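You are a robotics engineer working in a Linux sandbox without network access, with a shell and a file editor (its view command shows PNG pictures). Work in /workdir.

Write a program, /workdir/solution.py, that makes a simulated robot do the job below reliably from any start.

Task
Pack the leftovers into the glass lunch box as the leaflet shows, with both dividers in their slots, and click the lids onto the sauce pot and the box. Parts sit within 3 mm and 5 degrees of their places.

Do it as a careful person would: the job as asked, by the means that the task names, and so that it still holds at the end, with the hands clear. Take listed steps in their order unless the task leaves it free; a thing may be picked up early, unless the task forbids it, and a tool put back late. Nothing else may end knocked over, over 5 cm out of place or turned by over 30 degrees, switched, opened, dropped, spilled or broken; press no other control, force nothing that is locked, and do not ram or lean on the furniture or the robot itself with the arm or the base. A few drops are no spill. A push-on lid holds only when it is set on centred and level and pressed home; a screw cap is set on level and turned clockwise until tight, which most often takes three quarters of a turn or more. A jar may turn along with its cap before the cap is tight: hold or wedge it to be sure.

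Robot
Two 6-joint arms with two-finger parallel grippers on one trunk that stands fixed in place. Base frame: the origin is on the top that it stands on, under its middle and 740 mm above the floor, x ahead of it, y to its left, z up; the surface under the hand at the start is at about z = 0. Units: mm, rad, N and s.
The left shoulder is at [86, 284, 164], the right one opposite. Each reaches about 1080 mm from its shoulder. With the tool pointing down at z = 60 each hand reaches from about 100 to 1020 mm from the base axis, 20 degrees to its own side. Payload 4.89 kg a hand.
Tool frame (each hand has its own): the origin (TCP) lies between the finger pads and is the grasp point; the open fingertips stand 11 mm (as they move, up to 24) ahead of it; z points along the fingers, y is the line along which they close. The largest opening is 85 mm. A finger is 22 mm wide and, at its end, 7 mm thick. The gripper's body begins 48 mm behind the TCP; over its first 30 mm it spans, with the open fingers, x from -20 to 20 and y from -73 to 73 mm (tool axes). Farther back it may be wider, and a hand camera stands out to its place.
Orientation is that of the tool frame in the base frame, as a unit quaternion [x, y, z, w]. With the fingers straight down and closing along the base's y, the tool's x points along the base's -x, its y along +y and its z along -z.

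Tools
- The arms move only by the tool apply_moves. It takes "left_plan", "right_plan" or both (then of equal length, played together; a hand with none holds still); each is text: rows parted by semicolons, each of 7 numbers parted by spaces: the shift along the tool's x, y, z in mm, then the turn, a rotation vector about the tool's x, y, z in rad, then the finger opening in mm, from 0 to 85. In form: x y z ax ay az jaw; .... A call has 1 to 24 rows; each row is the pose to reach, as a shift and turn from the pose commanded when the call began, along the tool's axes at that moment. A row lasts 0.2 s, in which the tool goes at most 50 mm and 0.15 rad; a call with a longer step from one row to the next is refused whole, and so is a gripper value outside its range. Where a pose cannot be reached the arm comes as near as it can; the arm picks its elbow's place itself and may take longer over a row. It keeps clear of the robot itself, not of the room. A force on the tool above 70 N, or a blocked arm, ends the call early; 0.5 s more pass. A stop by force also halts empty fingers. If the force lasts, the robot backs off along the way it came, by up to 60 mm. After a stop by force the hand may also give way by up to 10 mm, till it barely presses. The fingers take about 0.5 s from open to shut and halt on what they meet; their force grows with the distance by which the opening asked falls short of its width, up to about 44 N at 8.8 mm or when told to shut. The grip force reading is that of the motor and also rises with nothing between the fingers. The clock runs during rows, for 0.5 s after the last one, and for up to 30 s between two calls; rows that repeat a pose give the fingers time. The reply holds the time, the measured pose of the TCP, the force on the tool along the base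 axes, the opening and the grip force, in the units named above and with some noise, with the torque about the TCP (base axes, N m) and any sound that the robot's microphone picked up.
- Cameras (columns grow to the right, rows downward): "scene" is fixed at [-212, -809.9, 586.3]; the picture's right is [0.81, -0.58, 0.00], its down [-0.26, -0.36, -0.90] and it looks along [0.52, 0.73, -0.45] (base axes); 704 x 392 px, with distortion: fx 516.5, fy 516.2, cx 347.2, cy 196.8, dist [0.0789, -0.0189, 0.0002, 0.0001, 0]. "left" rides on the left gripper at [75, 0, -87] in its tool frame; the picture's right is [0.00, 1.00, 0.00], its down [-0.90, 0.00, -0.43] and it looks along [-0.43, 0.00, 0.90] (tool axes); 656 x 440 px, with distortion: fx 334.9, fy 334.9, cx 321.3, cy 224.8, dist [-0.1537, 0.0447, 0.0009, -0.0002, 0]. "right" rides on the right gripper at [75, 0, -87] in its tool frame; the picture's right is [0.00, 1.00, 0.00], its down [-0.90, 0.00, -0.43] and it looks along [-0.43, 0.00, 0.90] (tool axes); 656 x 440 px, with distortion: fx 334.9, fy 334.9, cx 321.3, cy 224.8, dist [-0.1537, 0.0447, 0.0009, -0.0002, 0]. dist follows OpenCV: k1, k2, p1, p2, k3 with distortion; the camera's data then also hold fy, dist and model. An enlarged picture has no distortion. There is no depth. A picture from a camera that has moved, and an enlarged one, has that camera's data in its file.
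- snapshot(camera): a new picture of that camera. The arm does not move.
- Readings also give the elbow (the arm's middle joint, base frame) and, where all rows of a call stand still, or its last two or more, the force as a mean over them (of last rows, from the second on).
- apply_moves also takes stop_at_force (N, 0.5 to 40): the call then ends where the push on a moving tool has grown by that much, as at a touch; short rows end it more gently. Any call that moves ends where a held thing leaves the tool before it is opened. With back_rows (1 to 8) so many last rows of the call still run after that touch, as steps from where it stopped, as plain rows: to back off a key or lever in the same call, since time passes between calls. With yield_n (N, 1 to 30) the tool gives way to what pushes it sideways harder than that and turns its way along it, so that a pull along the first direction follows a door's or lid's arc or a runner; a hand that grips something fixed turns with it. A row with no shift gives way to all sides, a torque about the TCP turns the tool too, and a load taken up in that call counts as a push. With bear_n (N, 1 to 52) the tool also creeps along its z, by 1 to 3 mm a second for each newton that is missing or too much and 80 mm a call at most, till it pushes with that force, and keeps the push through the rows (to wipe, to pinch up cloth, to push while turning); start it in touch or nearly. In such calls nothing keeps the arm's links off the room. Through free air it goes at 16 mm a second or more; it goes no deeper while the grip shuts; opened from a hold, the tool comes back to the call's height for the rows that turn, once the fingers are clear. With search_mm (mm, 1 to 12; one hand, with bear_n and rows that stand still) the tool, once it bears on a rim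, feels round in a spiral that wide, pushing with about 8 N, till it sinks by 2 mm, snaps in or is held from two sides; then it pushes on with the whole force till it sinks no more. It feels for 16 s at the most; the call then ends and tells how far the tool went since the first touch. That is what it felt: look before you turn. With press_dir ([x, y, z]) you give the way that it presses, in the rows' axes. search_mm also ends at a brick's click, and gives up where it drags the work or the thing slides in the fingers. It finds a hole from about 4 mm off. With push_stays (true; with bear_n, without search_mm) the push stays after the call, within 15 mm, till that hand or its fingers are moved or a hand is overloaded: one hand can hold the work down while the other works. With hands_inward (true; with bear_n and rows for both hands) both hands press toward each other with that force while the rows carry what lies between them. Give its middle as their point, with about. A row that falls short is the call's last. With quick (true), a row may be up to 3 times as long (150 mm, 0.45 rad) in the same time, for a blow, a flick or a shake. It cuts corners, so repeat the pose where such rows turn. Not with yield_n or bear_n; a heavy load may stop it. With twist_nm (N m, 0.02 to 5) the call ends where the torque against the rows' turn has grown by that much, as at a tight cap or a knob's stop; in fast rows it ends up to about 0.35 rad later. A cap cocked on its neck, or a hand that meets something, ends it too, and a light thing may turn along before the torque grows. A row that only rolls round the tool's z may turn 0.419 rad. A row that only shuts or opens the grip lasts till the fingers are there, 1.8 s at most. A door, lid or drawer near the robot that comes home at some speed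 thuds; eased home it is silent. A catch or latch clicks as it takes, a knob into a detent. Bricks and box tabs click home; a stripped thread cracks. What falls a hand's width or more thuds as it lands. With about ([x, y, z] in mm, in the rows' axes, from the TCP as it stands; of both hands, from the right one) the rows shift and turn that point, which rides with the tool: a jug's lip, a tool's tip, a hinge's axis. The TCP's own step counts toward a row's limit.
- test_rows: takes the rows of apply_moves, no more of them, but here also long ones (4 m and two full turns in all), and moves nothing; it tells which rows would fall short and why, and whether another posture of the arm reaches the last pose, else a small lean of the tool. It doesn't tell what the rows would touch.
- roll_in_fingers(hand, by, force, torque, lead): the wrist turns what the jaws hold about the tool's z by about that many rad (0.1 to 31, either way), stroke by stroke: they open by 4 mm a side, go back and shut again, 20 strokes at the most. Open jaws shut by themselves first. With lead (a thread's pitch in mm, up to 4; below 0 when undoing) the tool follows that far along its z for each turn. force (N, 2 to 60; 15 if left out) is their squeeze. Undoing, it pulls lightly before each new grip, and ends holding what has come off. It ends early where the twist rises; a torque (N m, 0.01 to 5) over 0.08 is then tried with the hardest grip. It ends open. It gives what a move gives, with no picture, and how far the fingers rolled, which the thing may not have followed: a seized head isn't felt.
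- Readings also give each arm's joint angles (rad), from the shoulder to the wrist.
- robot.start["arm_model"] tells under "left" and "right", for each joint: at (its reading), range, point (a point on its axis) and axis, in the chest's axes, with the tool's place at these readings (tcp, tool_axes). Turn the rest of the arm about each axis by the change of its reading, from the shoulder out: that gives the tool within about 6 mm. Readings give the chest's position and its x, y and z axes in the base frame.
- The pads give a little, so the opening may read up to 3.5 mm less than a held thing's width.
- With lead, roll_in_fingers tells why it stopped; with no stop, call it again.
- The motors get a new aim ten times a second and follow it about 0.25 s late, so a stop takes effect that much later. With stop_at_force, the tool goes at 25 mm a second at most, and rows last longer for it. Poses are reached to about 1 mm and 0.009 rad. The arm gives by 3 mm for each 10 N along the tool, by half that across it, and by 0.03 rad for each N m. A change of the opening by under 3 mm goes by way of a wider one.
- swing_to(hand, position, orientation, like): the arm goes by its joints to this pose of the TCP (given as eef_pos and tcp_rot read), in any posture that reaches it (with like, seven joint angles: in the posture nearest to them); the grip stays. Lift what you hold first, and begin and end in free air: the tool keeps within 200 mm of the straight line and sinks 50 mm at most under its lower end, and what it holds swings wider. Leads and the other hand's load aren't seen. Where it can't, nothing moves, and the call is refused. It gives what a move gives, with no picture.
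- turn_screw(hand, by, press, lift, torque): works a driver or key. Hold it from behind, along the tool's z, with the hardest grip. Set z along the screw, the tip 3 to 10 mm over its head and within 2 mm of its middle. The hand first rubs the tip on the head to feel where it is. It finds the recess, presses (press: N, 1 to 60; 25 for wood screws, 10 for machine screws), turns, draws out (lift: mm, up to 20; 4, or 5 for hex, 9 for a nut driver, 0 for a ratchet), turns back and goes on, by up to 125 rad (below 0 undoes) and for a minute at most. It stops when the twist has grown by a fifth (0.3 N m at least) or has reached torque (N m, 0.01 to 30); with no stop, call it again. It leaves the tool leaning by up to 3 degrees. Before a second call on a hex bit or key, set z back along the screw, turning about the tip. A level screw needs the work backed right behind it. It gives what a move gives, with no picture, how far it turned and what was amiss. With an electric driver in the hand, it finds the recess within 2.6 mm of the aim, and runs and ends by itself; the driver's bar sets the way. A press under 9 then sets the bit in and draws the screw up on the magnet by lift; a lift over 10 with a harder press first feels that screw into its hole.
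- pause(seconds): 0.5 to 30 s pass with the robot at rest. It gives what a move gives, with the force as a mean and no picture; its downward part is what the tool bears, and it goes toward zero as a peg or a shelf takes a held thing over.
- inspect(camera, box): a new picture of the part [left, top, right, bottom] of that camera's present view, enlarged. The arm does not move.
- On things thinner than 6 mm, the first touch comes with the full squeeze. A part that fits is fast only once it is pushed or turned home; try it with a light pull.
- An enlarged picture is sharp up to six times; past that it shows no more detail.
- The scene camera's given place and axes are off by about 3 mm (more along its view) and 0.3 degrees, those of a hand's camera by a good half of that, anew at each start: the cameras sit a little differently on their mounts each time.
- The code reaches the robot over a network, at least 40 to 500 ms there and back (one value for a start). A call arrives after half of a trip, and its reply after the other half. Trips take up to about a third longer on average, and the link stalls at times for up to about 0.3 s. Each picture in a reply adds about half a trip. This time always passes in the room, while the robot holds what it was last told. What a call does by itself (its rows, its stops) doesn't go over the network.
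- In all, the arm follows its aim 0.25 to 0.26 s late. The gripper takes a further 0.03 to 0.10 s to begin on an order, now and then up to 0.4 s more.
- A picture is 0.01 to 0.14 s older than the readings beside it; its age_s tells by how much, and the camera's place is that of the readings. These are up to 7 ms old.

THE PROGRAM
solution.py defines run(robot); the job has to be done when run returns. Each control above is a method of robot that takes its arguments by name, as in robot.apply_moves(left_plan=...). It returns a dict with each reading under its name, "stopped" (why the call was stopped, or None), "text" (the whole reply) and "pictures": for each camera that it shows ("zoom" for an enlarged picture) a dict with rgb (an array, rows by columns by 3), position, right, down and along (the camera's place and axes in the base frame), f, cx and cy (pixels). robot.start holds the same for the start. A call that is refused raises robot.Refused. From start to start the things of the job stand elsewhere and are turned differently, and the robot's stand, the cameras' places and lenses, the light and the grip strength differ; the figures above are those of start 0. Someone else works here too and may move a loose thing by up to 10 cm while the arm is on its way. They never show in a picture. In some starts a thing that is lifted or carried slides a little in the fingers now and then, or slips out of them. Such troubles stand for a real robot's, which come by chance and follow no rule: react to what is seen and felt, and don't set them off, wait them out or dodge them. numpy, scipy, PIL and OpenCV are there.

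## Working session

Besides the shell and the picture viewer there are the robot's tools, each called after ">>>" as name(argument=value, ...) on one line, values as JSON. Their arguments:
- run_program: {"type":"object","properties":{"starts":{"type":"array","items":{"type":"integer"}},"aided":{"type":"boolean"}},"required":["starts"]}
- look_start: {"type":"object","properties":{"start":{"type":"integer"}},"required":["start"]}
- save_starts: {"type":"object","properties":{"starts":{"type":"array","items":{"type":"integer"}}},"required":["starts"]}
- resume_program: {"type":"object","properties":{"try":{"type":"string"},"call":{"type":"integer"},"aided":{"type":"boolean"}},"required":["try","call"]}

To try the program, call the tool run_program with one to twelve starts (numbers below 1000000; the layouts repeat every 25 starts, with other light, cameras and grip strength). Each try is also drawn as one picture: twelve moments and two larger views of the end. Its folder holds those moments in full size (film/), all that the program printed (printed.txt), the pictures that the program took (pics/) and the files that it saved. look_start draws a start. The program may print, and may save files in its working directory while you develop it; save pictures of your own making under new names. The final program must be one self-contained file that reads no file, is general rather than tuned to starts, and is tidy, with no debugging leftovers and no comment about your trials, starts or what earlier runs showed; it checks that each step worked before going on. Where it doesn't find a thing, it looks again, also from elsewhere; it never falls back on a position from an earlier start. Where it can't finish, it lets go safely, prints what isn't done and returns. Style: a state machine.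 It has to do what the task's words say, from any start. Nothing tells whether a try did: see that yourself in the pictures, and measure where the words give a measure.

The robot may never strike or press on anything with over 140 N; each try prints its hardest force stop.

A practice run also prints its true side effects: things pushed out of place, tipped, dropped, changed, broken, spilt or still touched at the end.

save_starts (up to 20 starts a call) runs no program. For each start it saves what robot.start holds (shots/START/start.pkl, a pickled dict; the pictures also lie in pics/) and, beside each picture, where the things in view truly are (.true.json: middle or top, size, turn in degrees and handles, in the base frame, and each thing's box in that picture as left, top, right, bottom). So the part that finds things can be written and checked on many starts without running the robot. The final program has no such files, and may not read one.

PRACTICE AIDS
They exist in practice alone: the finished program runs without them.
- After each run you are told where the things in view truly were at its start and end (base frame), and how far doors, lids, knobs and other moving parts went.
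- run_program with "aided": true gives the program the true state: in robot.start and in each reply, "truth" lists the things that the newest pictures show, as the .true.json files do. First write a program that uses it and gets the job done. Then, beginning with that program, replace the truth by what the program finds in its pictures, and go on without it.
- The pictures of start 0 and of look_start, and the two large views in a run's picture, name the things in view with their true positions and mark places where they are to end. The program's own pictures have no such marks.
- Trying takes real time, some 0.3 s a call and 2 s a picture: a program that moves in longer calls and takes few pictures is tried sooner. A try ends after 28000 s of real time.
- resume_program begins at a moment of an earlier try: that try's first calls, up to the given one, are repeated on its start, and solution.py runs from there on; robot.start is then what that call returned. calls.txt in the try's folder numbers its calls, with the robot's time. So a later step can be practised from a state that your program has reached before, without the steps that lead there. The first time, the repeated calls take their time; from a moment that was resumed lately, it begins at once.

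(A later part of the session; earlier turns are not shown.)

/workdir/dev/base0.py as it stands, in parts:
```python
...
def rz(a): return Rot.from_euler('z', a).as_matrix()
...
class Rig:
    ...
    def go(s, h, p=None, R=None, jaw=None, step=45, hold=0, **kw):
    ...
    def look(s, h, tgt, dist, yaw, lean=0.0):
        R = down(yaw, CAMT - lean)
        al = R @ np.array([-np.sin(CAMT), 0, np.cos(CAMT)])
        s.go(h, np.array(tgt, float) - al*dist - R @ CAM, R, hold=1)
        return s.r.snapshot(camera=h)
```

>>> run_program(starts=[1], aided=true)

```text
start 1: the program ran to its end; ended at 25 s after 25 calls; force stops 0; side effects: none; picture: runs/004_start1/film.png
truly, at the start (base frame, mm): glass lunch box middle [384.0, 38.0, 30.0], turned 13.0 degrees; divider middle [233.0, 230.0, 31.0], turned -89.0 degrees; divider middle [234.0, 182.0, 31.0], turned -89.0 degrees; meatball middle [509.0, 404.0, 21.0], turned -94.0 degrees; meatball middle [499.0, 537.0, 16.0], turned -8.0 degrees; meatball middle [441.0, 453.0, 21.0], turned -13.0 degrees; cornbread middle [166.0, 61.0, 17.0], turned 170.0 degrees; sauce pot middle [216.0, -104.0, 18.0], turned 115.0 degrees; sauce pot lid middle [329.0, -101.0, 6.0], turned -177.0 degrees; lunch box lid middle [265.0, -301.0, 21.0], turned -49.0 degrees; leaflet middle [620.0, -10.0, 133.0], turned -90.0 degrees; supper plate middle [445.0, 385.0, 10.0], turned -93.0 degrees
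truly, at the end (base frame, mm): glass lunch box middle [384.0, 38.0, 30.0], turned 13.0 degrees; divider middle [233.0, 230.0, 31.0], turned -89.0 degrees; divider middle [234.0, 182.0, 31.0], turned -89.0 degrees; meatball middle [509.0, 404.0, 21.0], turned -94.0 degrees; meatball middle [499.0, 537.0, 16.0], turned -8.0 degrees; meatball middle [441.0, 453.0, 21.0], turned -13.0 degrees; cornbread middle [166.0, 61.0, 17.0], turned 170.0 degrees; sauce pot middle [216.0, -104.0, 18.0], turned 115.0 degrees; sauce pot lid middle [329.0, -101.0, 6.0], turned -177.0 degrees; lunch box lid middle [265.0, -301.0, 21.0], turned -49.0 degrees; drying block middle [234.0, 206.0, 12.0], turned -89.0 degrees; supper plate middle [445.0, 385.0, 10.0], turned -93.0 degrees
.    -0.002  0.   ] F [0.2, 0.0, 0.4] T [0.01, -0.01, 0.01] gap 85.3 0.1 stop None [] 1.6s
clock: 2.0
left_eef_pos: [398.5, 399.7, 346.9]
left_tcp_rot: [0.0, 1.0, 0.0, 0.001]
left_force: [0.2, 0.0, 0.4]
left_wrist_torque: [0.01, -0.01, 0.01]
left_finger_gap: 85.3
left_grasp_force: 0.1
left_joint angles: [-0.346, -0.435, 0.0, 1.904, 1.473, 1.571, -0.346]
left_elbow: [-106.9, 352.8, 548.2]
right_eef_pos: [474.5, -17.3, 346.8]
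right_tcp_rot: [0.0, 1.0, 0.0, 0.0]
right_force: [0.3, -0.2, -0.6]
right_wrist_torque: [-0.07, -0.02, -0.01]
right_finger_gap: 85.0
right_grasp_force: 0.1
right_joint angles: [0.538, 0.166, 0.0, 1.391, 1.557, 1.571, 0.538]
right_elbow: [115.8, -379.2, 583.1]
left joints allow a turn about the tool's z of: [2.618, -3.316]
chest position: [-0.1, -0.1, 164.0]
chest axes: [[1.0, 0.0001, 0.0], [-0.0001, 1.0, 0.0], [0.0, 0.0, 1.0]]
right t 3.7 cmd [467.2 -10.  293.1] got [466.6, -10.9, 293.8] rerr [-0.0019  0.0008 -0.0005] F [0.3, -0.3, -0.5] T [0.0, 0.02, 0.02] gap 85.0 0.1 stop None [] 1.4s
taken
2.38 times; it has an f, cx and cy of its own
{'position': array([361.2, -11.3, 339.8]), 'right': array([ 0.0013,  1.    , -0.0021]), 'down': array([0.6216, 0.0009, 0.7833]), 'along': array([ 0.7833, -0.0023, -0.6216]), 'f': 795.6, 'cx': 29.8, 'cy': 63.8, 'age_s': 0.025, 'rgb': (444, 656, 3)}
right t 7.6 cmd [413.8  44.  169.2] got [414.5, 43.9, 169.5] rerr [-0.0006 -0.0015 -0.0027] F [0.6, 0.5, -0.1] T [-0.03, 0.01, 0.01] gap 85.0 0.1 stop None [] 2.6s
right t 11.2 cmd [393.1  -1.  166.8] got [393.2, -0.7, 167.1] rerr [ 0.0017 -0.002  -0.0011] F [0.0, 0.0, 0.6] T [-0.02, 0.0, 0.04] gap 85.0 0.1 stop None [] 2.9s
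right t 13.8 cmd [ 270.  -129.7  120.5] got [269.8, -129.9, 119.0] rerr [-0.0017 -0.0013 -0.0021] F [-0.3, -0.5, 0.4] T [0.04, -0.03, -0.01] gap 85.0 0.2 stop None [] 1.6s
right t 16.6 cmd [ 249.  -314.5  180.7] got [249.5, -314.9, 178.9] rerr [ 0.0032 -0.0056  0.    ] F [-0.4, -0.8, -0.6] T [-0.01, -0.01, 0.0] gap 85.0 0.0 stop None [] 2.0s
right t 19.1 cmd [ 360.4 -250.   409.2] got [362.0, -250.6, 406.7] rerr [-0.0024 -0.0017 -0.0015] F [-0.3, -0.2, -0.2] T [-0.03, -0.04, 0.03] gap 85.0 0.1 stop None [] 1.8s
left t 21.1 cmd [360.4 300.  409.2] got [361.4, 299.8, 408.8] rerr [-0.0004 -0.0056 -0.002 ] F [-0.2, -0.4, -0.1] T [0.0, -0.01, -0.03] gap 85.3 0.1 stop None [] 1.5s
left t 23.7 cmd [217.6 218.9 141.6] got [218.3, 218.3, 142.0] rerr [-0.0021 -0.0009 -0.0005] F [-0.1, 0.7, -0.5] T [-0.01, 0.04, -0.01] gap 85.3 0.0 stop None [] 2.0s
```

```bash
cd /workdir; ls -R runs/004_start1; head -5 runs/004_start1/printed.txt; cat runs/004_start1/calls.txt | cut -c1-150
```

```text
runs/004_start1:
calls.txt
film
film.png
pics
printed.txt
solution.py

runs/004_start1/film:
00_0s.png
01_5s.png
02_5s.png
03_11s.png
04_11s.png
05_17s.png
06_17s.png
07_24s.png
08_24s.png
09_24s.png
10_24s.png
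11_25s.png

runs/004_start1/pics:
000_left.json
000_left.png
000_right.json
000_right.png
000_scene.json
000_scene.png
003_right.json
003_right.png
004_zoom.json
004_zoom.png
005_zoom.json
005_zoom.png
006_zoom.json
006_zoom.png
007_zoom.json
007_zoom.png
010_right.json
010_right.png
013_right.json
013_right.png
014_zoom.json
014_zoom.png
016_right.json
016_right.png
017_zoom.json
017_zoom.png
020_right.json
020_right.png
022_right.json
022_right.png
024_left.json
024_left.png
027_left.json
027_left.png
028_zoom.json
028_zoom.png
029_scene.json
029_scene.png
['Refused', 'start']
left t 2.0 cmd [400. 400. 350.] got [398.5, 399.7, 346.9] rerr [ 0.    -0.002  0.   ] F [0.2, 0.0, 0.4] T [0.01, -0.01, 0.01] gap 85.3 0.1 stop None [] 1.6s
clock: 2.0
left_eef_pos: [398.5, 399.7, 346.9]
left_tcp_rot: [0.0, 1.0, 0.0, 0.001]
1 2.0 s apply_moves
2 3.7 s apply_moves
3 3.9 s snapshot
4 4.2 s inspect
5 4.5 s inspect
6 4.9 s inspect
7 5.2 s inspect
8 7.6 s apply_moves
9 7.8 s snapshot
10 11.2 s apply_moves
11 11.4 s snapshot
12 11.8 s inspect
13 13.8 s apply_moves
14 13.9 s snapshot
15 14.2 s inspect
16 16.6 s apply_moves
17 16.9 s snapshot
18 19.1 s apply_moves
19 19.3 s snapshot
20 21.1 s apply_moves
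21 21.3 s snapshot
22 23.7 s apply_moves
23 23.9 s snapshot
24 24.2 s inspect
25 24.5 s snapshot
```

```bash
cd /workdir; cat > dev/mont.py <<'EOF'
import sys, numpy as np, cv2
# usage: mont.py out cols [-r] [-s scale] files...
a=sys.argv[1:]; out=a.pop(0); cols=int(a.pop(0)); rot=False; sc=1
while a[0].startswith('-'):
    o=a.pop(0)
    if o=='-r': rot=True
    if o=='-s': sc=float(a.pop(0))
ims=[cv2.imread(f) for f in a]
if rot: ims=[i[::-1,::-1].copy() for i in ims]
if sc!=1: ims=[cv2.resize(i,None,fx=sc,fy=sc,interpolation=cv2.INTER_AREA if sc<1 else cv2.INTER_CUBIC) for i in ims]
H=max(i.shape[0] for i in ims); W=max(i.shape[1] for i in ims)
rows=(len(ims)+cols-1)//cols
M=np.zeros((rows*H,cols*W,3),np.uint8)
for k,i in enumerate(ims):
    cv2.putText(i,a[k].split('/')[-1][:-4],(3,12),0,0.4,(0,255,255),1)
    M[k//cols*H:k//cols*H+i.shape[0],k%cols*W:k%cols*W+i.shape[1]]=i
cv2.imwrite(out,M)
EOF
cd runs/004_start1/pics; python3 /workdir/dev/mont.py /workdir/pics/m.png 2 -r 007_zoom.png 006_zoom.png 005_zoom.png 004_zoom.png 003_right.png;  python3 /workdir/dev/mont.py /workdir/pics/m2.png 2 -r 010_right.png 013_right.png 014_zoom.png 017_zoom.png 020_right.png 028_zoom.png 022_right.png 024_left.png
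```

```text
(no output)
```

View /workdir/pics/m.png

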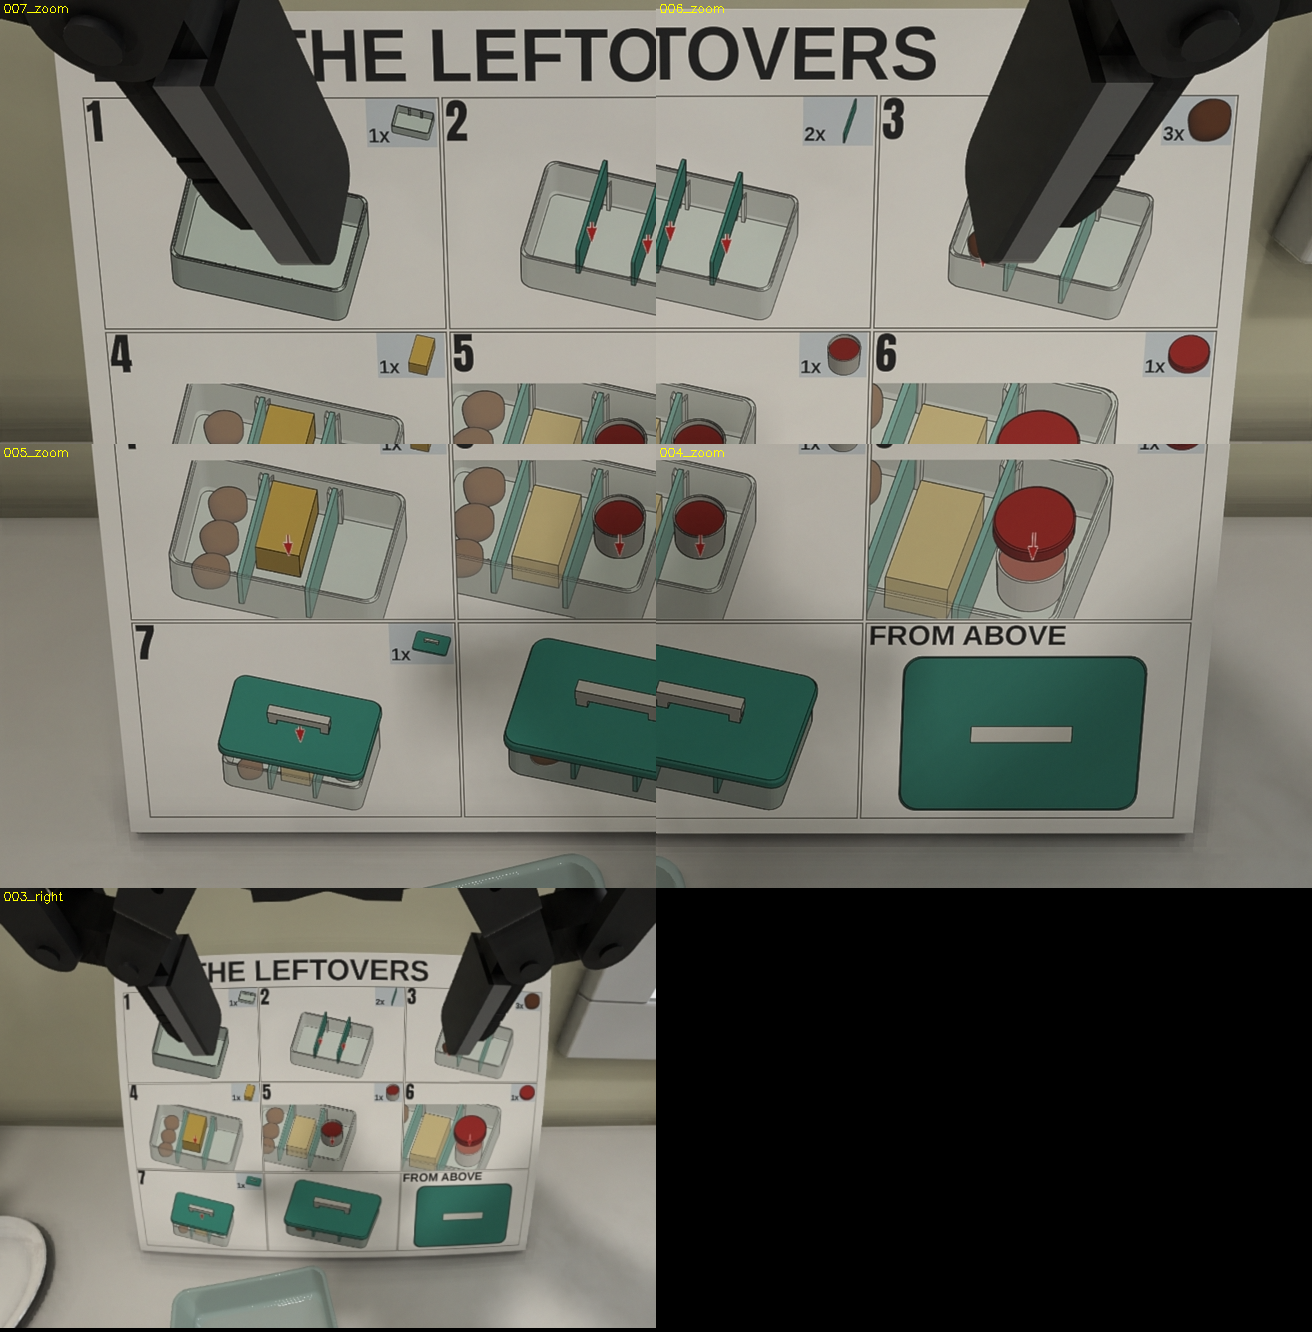

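View /workdir/pics/m2.png

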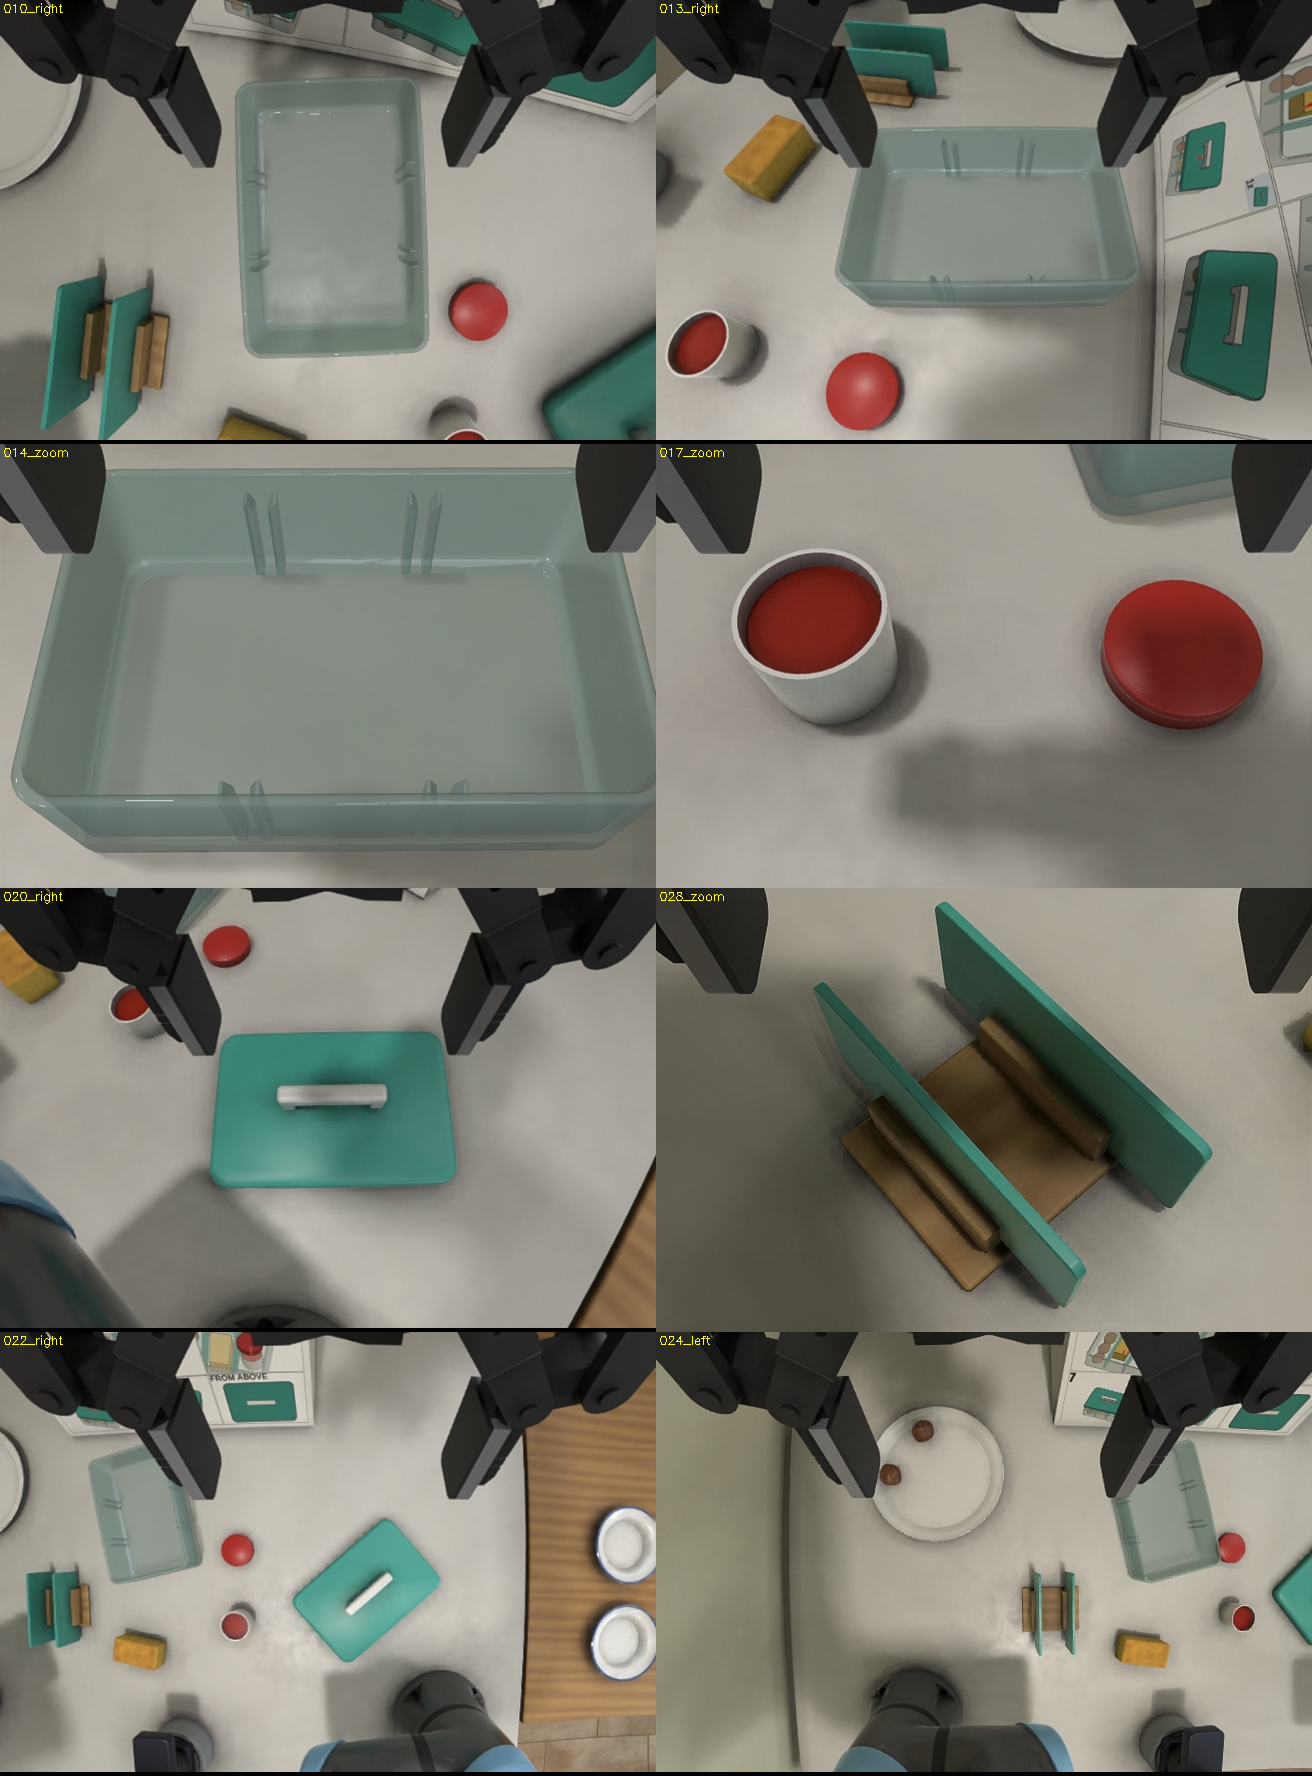

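```bash
cd /workdir; cat dev/base0.py > solution.py; cat >> solution.py <<'EOF'

def proj(pic, P):
    d = np.asarray(P,float) - pic['position']
    z = d @ pic['along']; x = d @ pic['right']/z; y = d @ pic['down']/z
    k = pic.get('dist', np.zeros(5)); r2 = x*x+y*y; f = 1+k[0]*r2+k[1]*r2*r2
    return np.array([pic['cx']+pic['f']*x*f, pic['cy']+pic['f']*y*f])

def run(robot):
    g = Rig(robot)
    g.go('left', [400, 400, 350])
    r = g.look('right', [620,-10,190], 300, 0, 0.9)
    pic = r['pictures']['right']
    # panel centres on the leaflet
    for z in (190,120,50):
        for y in (122,-10,-142):
            u,v = proj(pic,[528+z*0.55,y,z])
            robot.inspect(camera='right', box=[int(u-80),max(0,int(v-54)),int(u+80),int(v+54)])
    B = np.array([384,38,0.]); Rb = rz(np.radians(13))
    for yaw,lean in ((13+90,0.0),(13+90,0.6),(13-90,0.6),(13,0.0)):
        pic = g.look('right', B+[0,0,30], 240, np.radians(yaw), lean)['pictures']['right']
        for x in (-33,28):
            for y in (-58,58):
                u,v = proj(pic,B+Rb@[x,y,30])
                robot.inspect(camera='right', box=[int(u-66),max(0,int(v-44)),int(u+66),int(v+44)])
EOF
```

```text
(no output)
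```

>>> run_program(starts=[1], aided=true)

```text
start 1: the program ran to its end; ended at 27 s after 36 calls; force stops 0; side effects: none; picture: runs/005_start1/film.png
truly, at the start (base frame, mm): glass lunch box middle [384.0, 38.0, 30.0], turned 13.0 degrees; divider middle [233.0, 230.0, 31.0], turned -89.0 degrees; divider middle [234.0, 182.0, 31.0], turned -89.0 degrees; meatball middle [509.0, 404.0, 21.0], turned -94.0 degrees; meatball middle [499.0, 537.0, 16.0], turned -8.0 degrees; meatball middle [441.0, 453.0, 21.0], turned -13.0 degrees; cornbread middle [166.0, 61.0, 17.0], turned 170.0 degrees; sauce pot middle [216.0, -104.0, 18.0], turned 115.0 degrees; sauce pot lid middle [329.0, -101.0, 6.0], turned -177.0 degrees; lunch box lid middle [265.0, -301.0, 21.0], turned -49.0 degrees; leaflet middle [620.0, -10.0, 133.0], turned -90.0 degrees; supper plate middle [445.0, 385.0, 10.0], turned -93.0 degrees
truly, at the end (base frame, mm): glass lunch box middle [384.0, 38.0, 30.0], turned 13.0 degrees; divider middle [233.0, 230.0, 31.0], turned -89.0 degrees; divider middle [234.0, 182.0, 31.0], turned -89.0 degrees; meatball middle [509.0, 404.0, 21.0], turned -94.0 degrees; meatball middle [499.0, 537.0, 16.0], turned -8.0 degrees; meatball middle [441.0, 453.0, 21.0], turned -13.0 degrees; cornbread middle [166.0, 61.0, 17.0], turned 170.0 degrees; sauce pot middle [216.0, -104.0, 18.0], turned 115.0 degrees; sauce pot lid middle [329.0, -101.0, 6.0], turned -177.0 degrees; lunch box lid middle [265.0, -301.0, 21.0], turned -49.0 degrees; leaflet middle [620.0, -10.0, 133.0], turned -90.0 degrees; drying block middle [234.0, 206.0, 12.0], turned -89.0 degrees; supper plate middle [445.0, 385.0, 10.0], turned -93.0 degrees
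left t 2.0 cmd [400. 400. 350.] got [398.5, 399.7, 346.9] rerr [ 0.    -0.002  0.   ] F [0.2, 0.0, 0.4] T [0.01, -0.01, 0.01] gap 85.3 0.1 stop None [] 1.7s
right t 3.7 cmd [490.7 -10.  331.5] got [489.9, -11.0, 331.8] rerr [ 0.     -0.0011  0.    ] F [0.3, -0.3, -0.5] T [0.0, 0.02, 0.02] gap 85.0 0.1 stop None [] 1.3s
right t 10.5 cmd [377.2  67.7 159.2] got [377.2, 67.1, 158.9] rerr [0.0037 0.0023 0.0008] F [0.6, 0.5, -0.1] T [-0.03, 0.01, 0.01] gap 85.0 0.1 stop None [] 3.1s
right t 14.0 cmd [394.8  -8.6 153.9] got [395.6, -8.2, 154.3] rerr [-0.0009 -0.0053  0.0016] F [0.0, 0.0, 0.6] T [-0.02, 0.0, 0.04] gap 85.0 0.1 stop None [] 1.5s
right t 21.0 cmd [373.2  84.6 153.9] got [373.1, 84.8, 152.9] rerr [ 0.0032 -0.0018 -0.0007] F [-0.2, -0.5, 0.4] T [0.04, -0.03, -0.01] gap 85.0 0.2 stop None [] 3.4s
right t 25.9 cmd [413.7  44.8 159.2] got [413.7, 44.3, 159.9] rerr [ 0.0016 -0.0004 -0.0011] F [0.1, 0.2, -1.2] T [-0.02, -0.03, -0.02] gap 85.0 0.0 stop None [] 2.4s
```

```bash
cd /workdir/runs/005_start1/pics; ls *.png | tr '\n' ' '; python3 /workdir/dev/mont.py /workdir/pics/m.png 2 -r 004_zoom.png 005_zoom.png 006_zoom.png 007_zoom.png 008_zoom.png 009_zoom.png
```

```text
000_left.png 000_right.png 000_scene.png 003_right.png 004_zoom.png 005_zoom.png 006_zoom.png 007_zoom.png 009_zoom.png 010_zoom.png 011_zoom.png 012_zoom.png 013_zoom.png 016_right.png 017_zoom.png 018_zoom.png 019_zoom.png 020_zoom.png 022_right.png 023_zoom.png 024_zoom.png 025_zoom.png 026_zoom.png 029_right.png 030_zoom.png 031_zoom.png 032_zoom.png 033_zoom.png 035_right.png 037_zoom.png 038_zoom.png 039_zoom.png 040_zoom.png [ WARN:0@0.032] global loadsave.cpp:275 findDecoder imread_('008_zoom.png'): can't open/read file: check file path/integrity
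Traceback (most recent call last):
  File "/workdir/dev/mont.py", line 9, in <module>
    if rot: ims=[i[::-1,::-1].copy() for i in ims]
                 ~^^^^^^^^^^^
TypeError: 'NoneType' object is not subscriptable
```

View /workdir/pics/m.png

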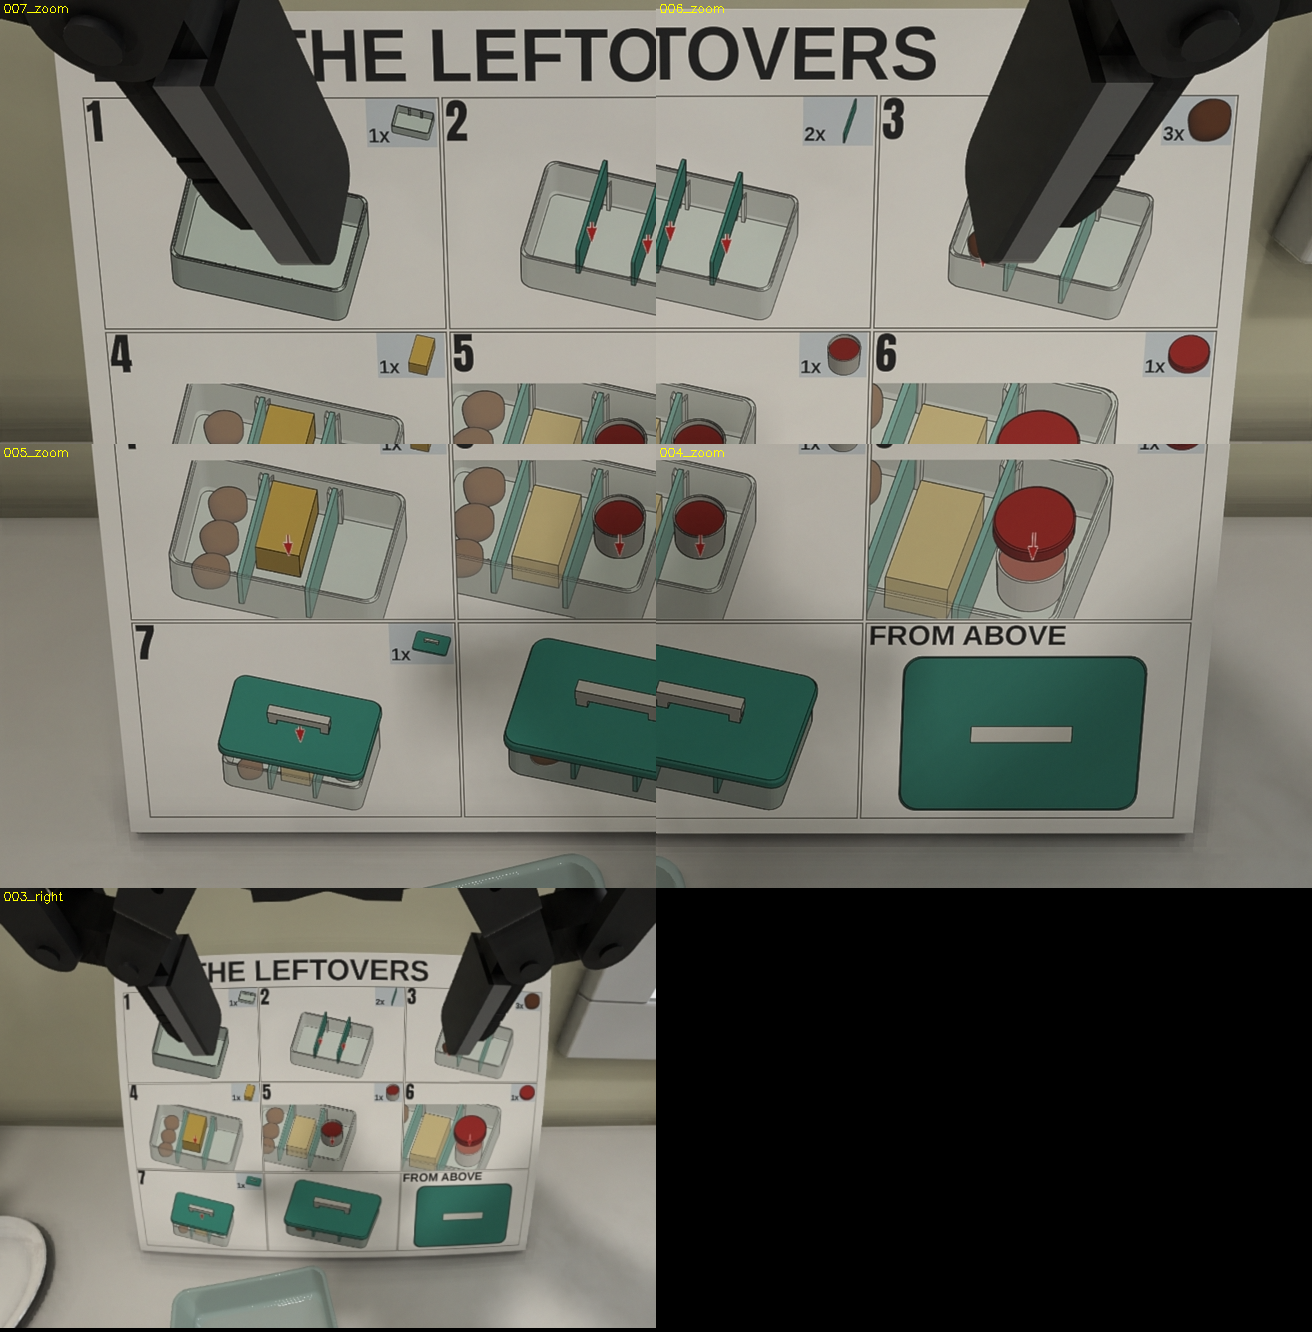

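```bash
cd /workdir/runs/005_start1/pics; python3 /workdir/dev/mont.py /workdir/pics/m.png 2 -r 004_zoom.png 005_zoom.png 006_zoom.png 007_zoom.png 009_zoom.png 010_zoom.png
```

```text
(no output)
```

View /workdir/pics/m.png

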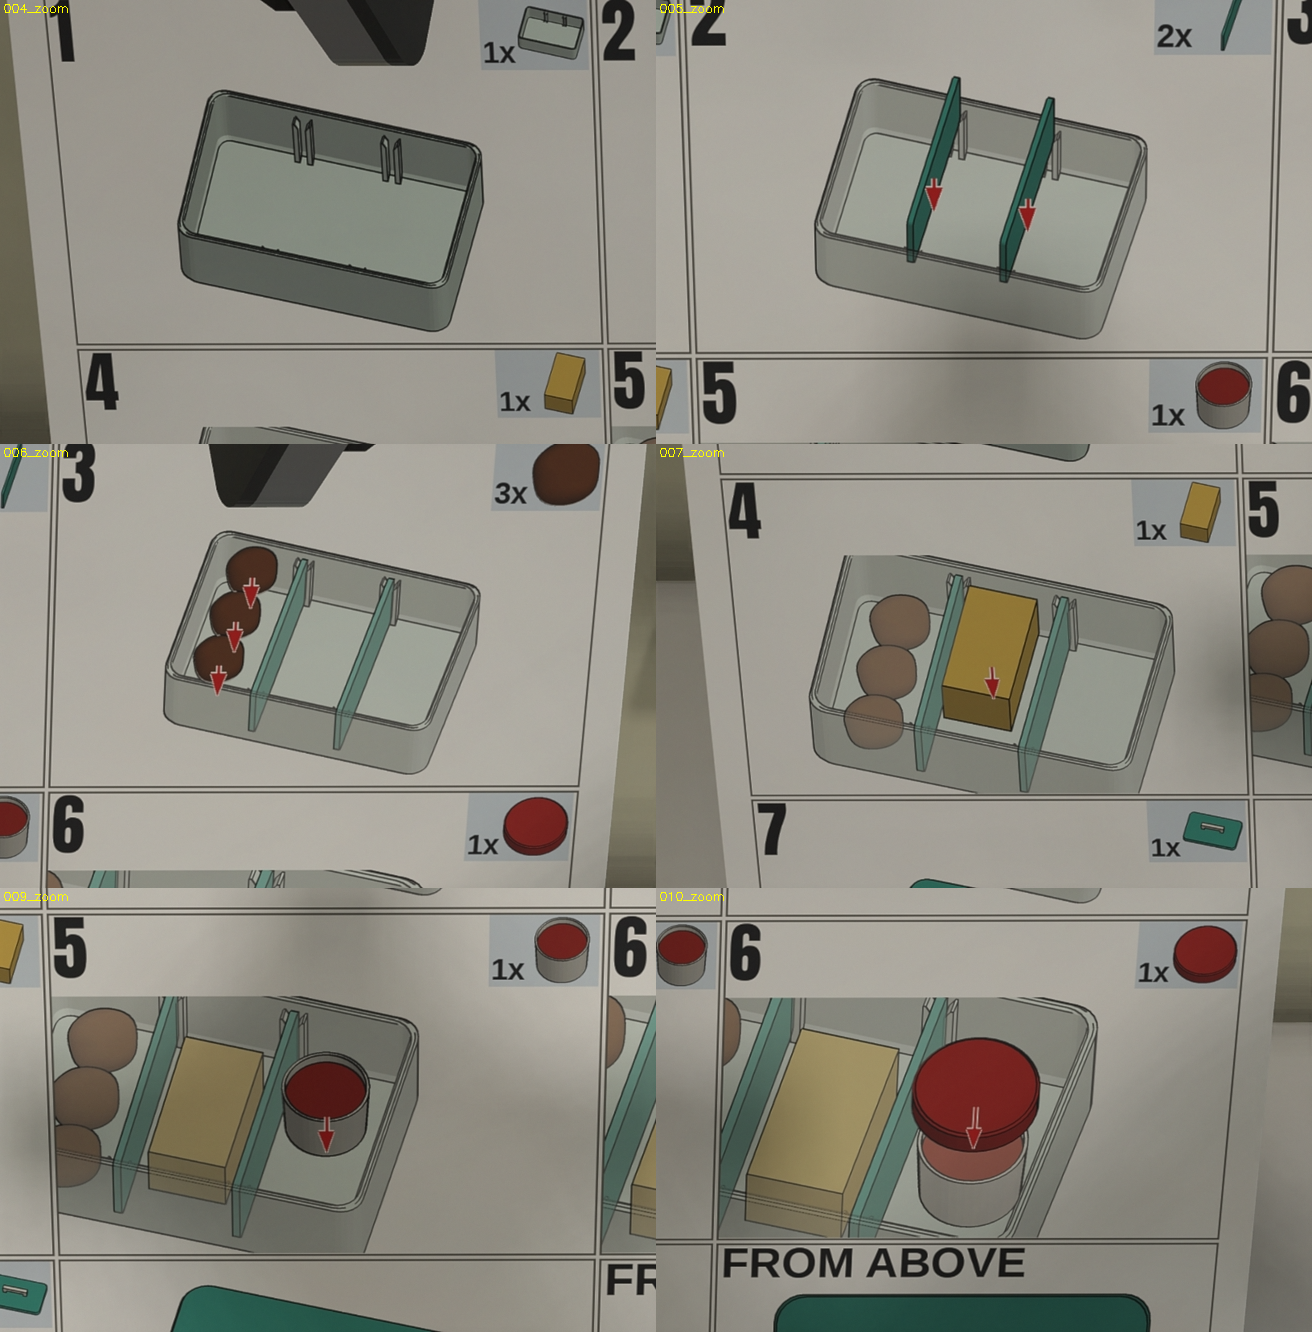

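```bash
cd /workdir; cat > dev/util.py <<'EOF'
import json, numpy as np, cv2
from scipy.spatial.transform import Rotation as Rot
def load(f):
    f=f.replace('.png','')
    d=json.load(open(f+'.json'))
    for k in ('position','right','down','along','dist'):
        if k in d: d[k]=np.array(d[k],float)
    d['rgb']=cv2.imread(f+'.png')[:,:,::-1].copy()
    return d
def proj(pic,P):
    d=np.asarray(P,float)-pic['position']
    z=d@pic['along']; x=d@pic['right']/z; y=d@pic['down']/z
    k=pic.get('dist',np.zeros(5)); r2=x*x+y*y; f=1+k[0]*r2+k[1]*r2*r2
    xd=x*f+2*k[2]*x*y+k[3]*(r2+2*x*x); yd=y*f+k[2]*(r2+2*y*y)+2*k[3]*x*y
    return np.stack([pic['cx']+pic['f']*xd,pic['cy']+pic.get('fy',pic['f'])*yd],-1)
def rz(a): return Rot.from_euler('z',a).as_matrix()
def rect(pic,O,U,V,ur,vr,s):
    u,v=np.meshgrid(np.arange(*ur,1/s),np.arange(*vr,1/s))
    q=proj(pic,np.array(O)+u[...,None]*np.array(U)+v[...,None]*np.array(V)).astype(np.float32)
    return cv2.remap(pic['rgb'],q[...,0],q[...,1],cv2.INTER_CUBIC)
def save(f,im): cv2.imwrite(f,np.ascontiguousarray(im[:,:,::-1]) if im.ndim==3 else im)
EOF
cat > /tmp/a.py <<'EOF'
import sys; sys.path.insert(0,'/workdir/dev')
from util import *
D='/workdir/runs/005_start1/pics/'
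B=np.array([384,38,0.]); R=rz(np.radians(13))
out=[]
for fs,y in ((('024','026'),58),(('030','032'),-58)):
    row=[]
    for f,ur in zip(fs,((-50,-10),(10,50))):
        im=rect(load(D+f+'_zoom'),B+R@[0,y,0],R[:,0],[0,0,-1],ur,(-66,4),8)
        im=np.clip((im.astype(float)-im.mean())*3+128,0,255).astype(np.uint8)
        for t in range(ur[0],ur[1],5):
            cv2.line(im,((t-ur[0])*8,0),((t-ur[0])*8,10),(255,0,0)); cv2.putText(im,str(t),((t-ur[0])*8-8,22),0,0.35,(255,0,0))
            for z in range(0,66,10): cv2.circle(im,((t-ur[0])*8,(66-z)*8),1,(255,0,0))
        row.append(im)
    out+=row
save('/workdir/pics/m.png',np.hstack(out))
EOF
python3 /tmp/a.py; cd runs/005_start1/pics;python3 /workdir/dev/mont.py /workdir/pics/m2.png 2 -r 016_right.png 018_zoom.png 024_zoom.png 023_zoom.png
```

```text
(no output)
```

View /workdir/pics/m.png

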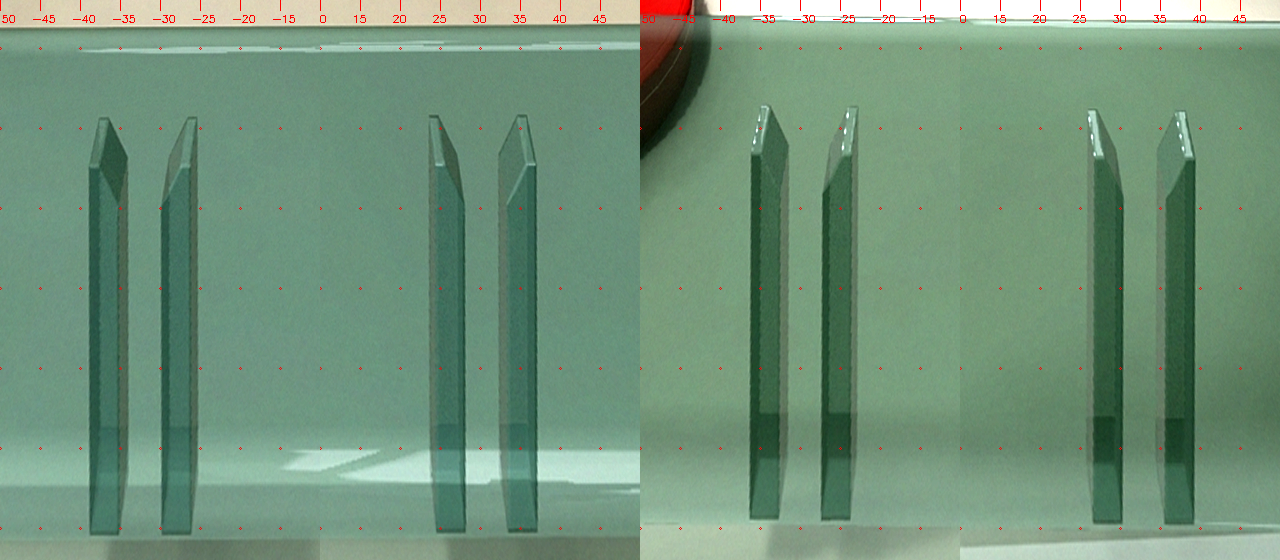

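View /workdir/pics/m2.png

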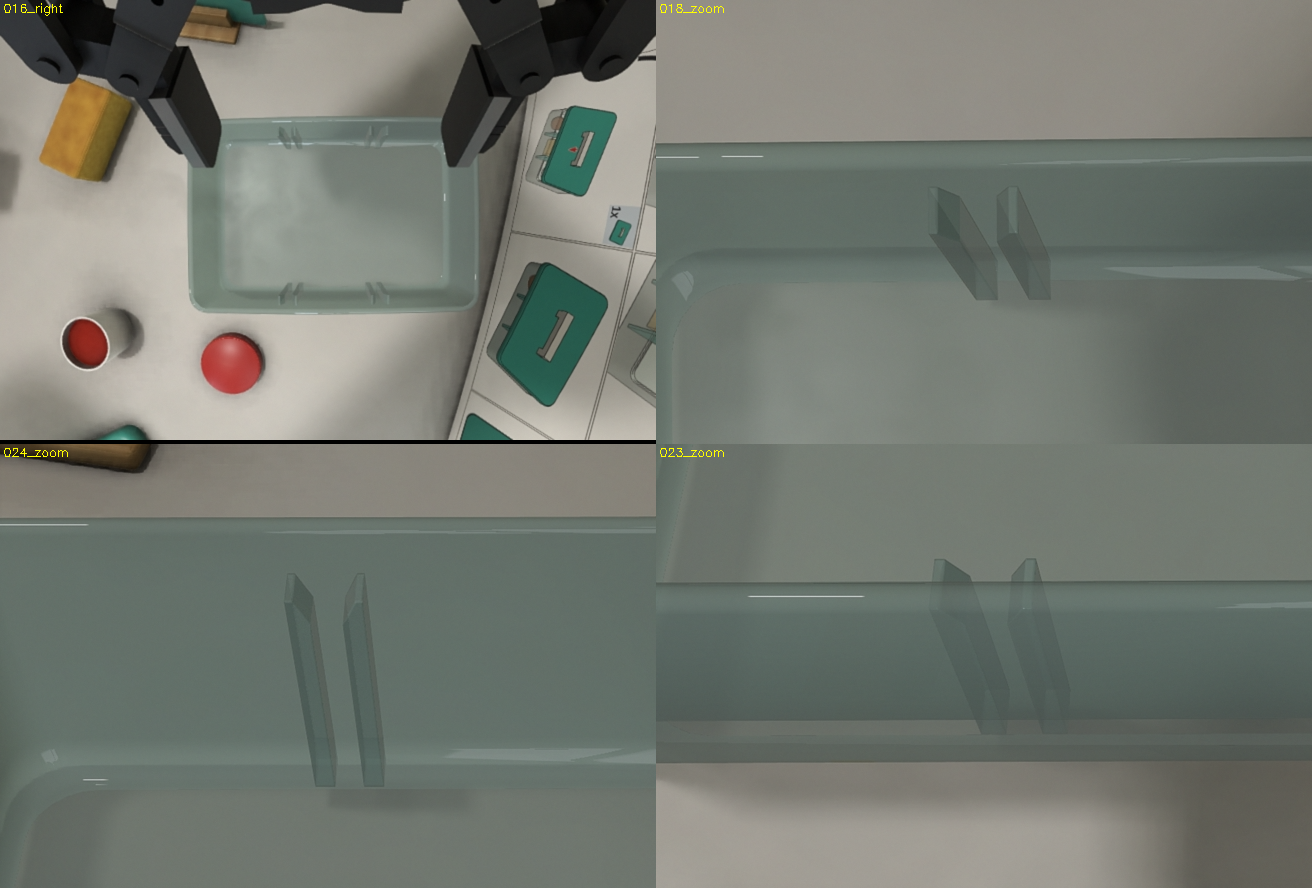

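```bash
cd /workdir; cat > /tmp/a.py <<'EOF'
import sys; sys.path.insert(0,'/workdir/dev')
from util import *
D='/workdir/runs/005_start1/pics/'
t=np.radians(62)
O=np.array([524,-10,2.]); U=np.array([0,-1,0]); V=-np.array([np.cos(t),0,np.sin(t)])
for n,f,ur in ((4,'007',(-200,-70)),(5,'009',(-70,60)),(6,'010',(60,190))):
    im=rect(load(D+f+'_zoom'),O,U,V,ur,(-175,-85),10)
    im=np.clip(im*1.4,0,255).astype(np.uint8)
    save(f'/workdir/pics/panel{n}.png',im)
EOF
python3 /tmp/a.py
```

```text
(no output)
```

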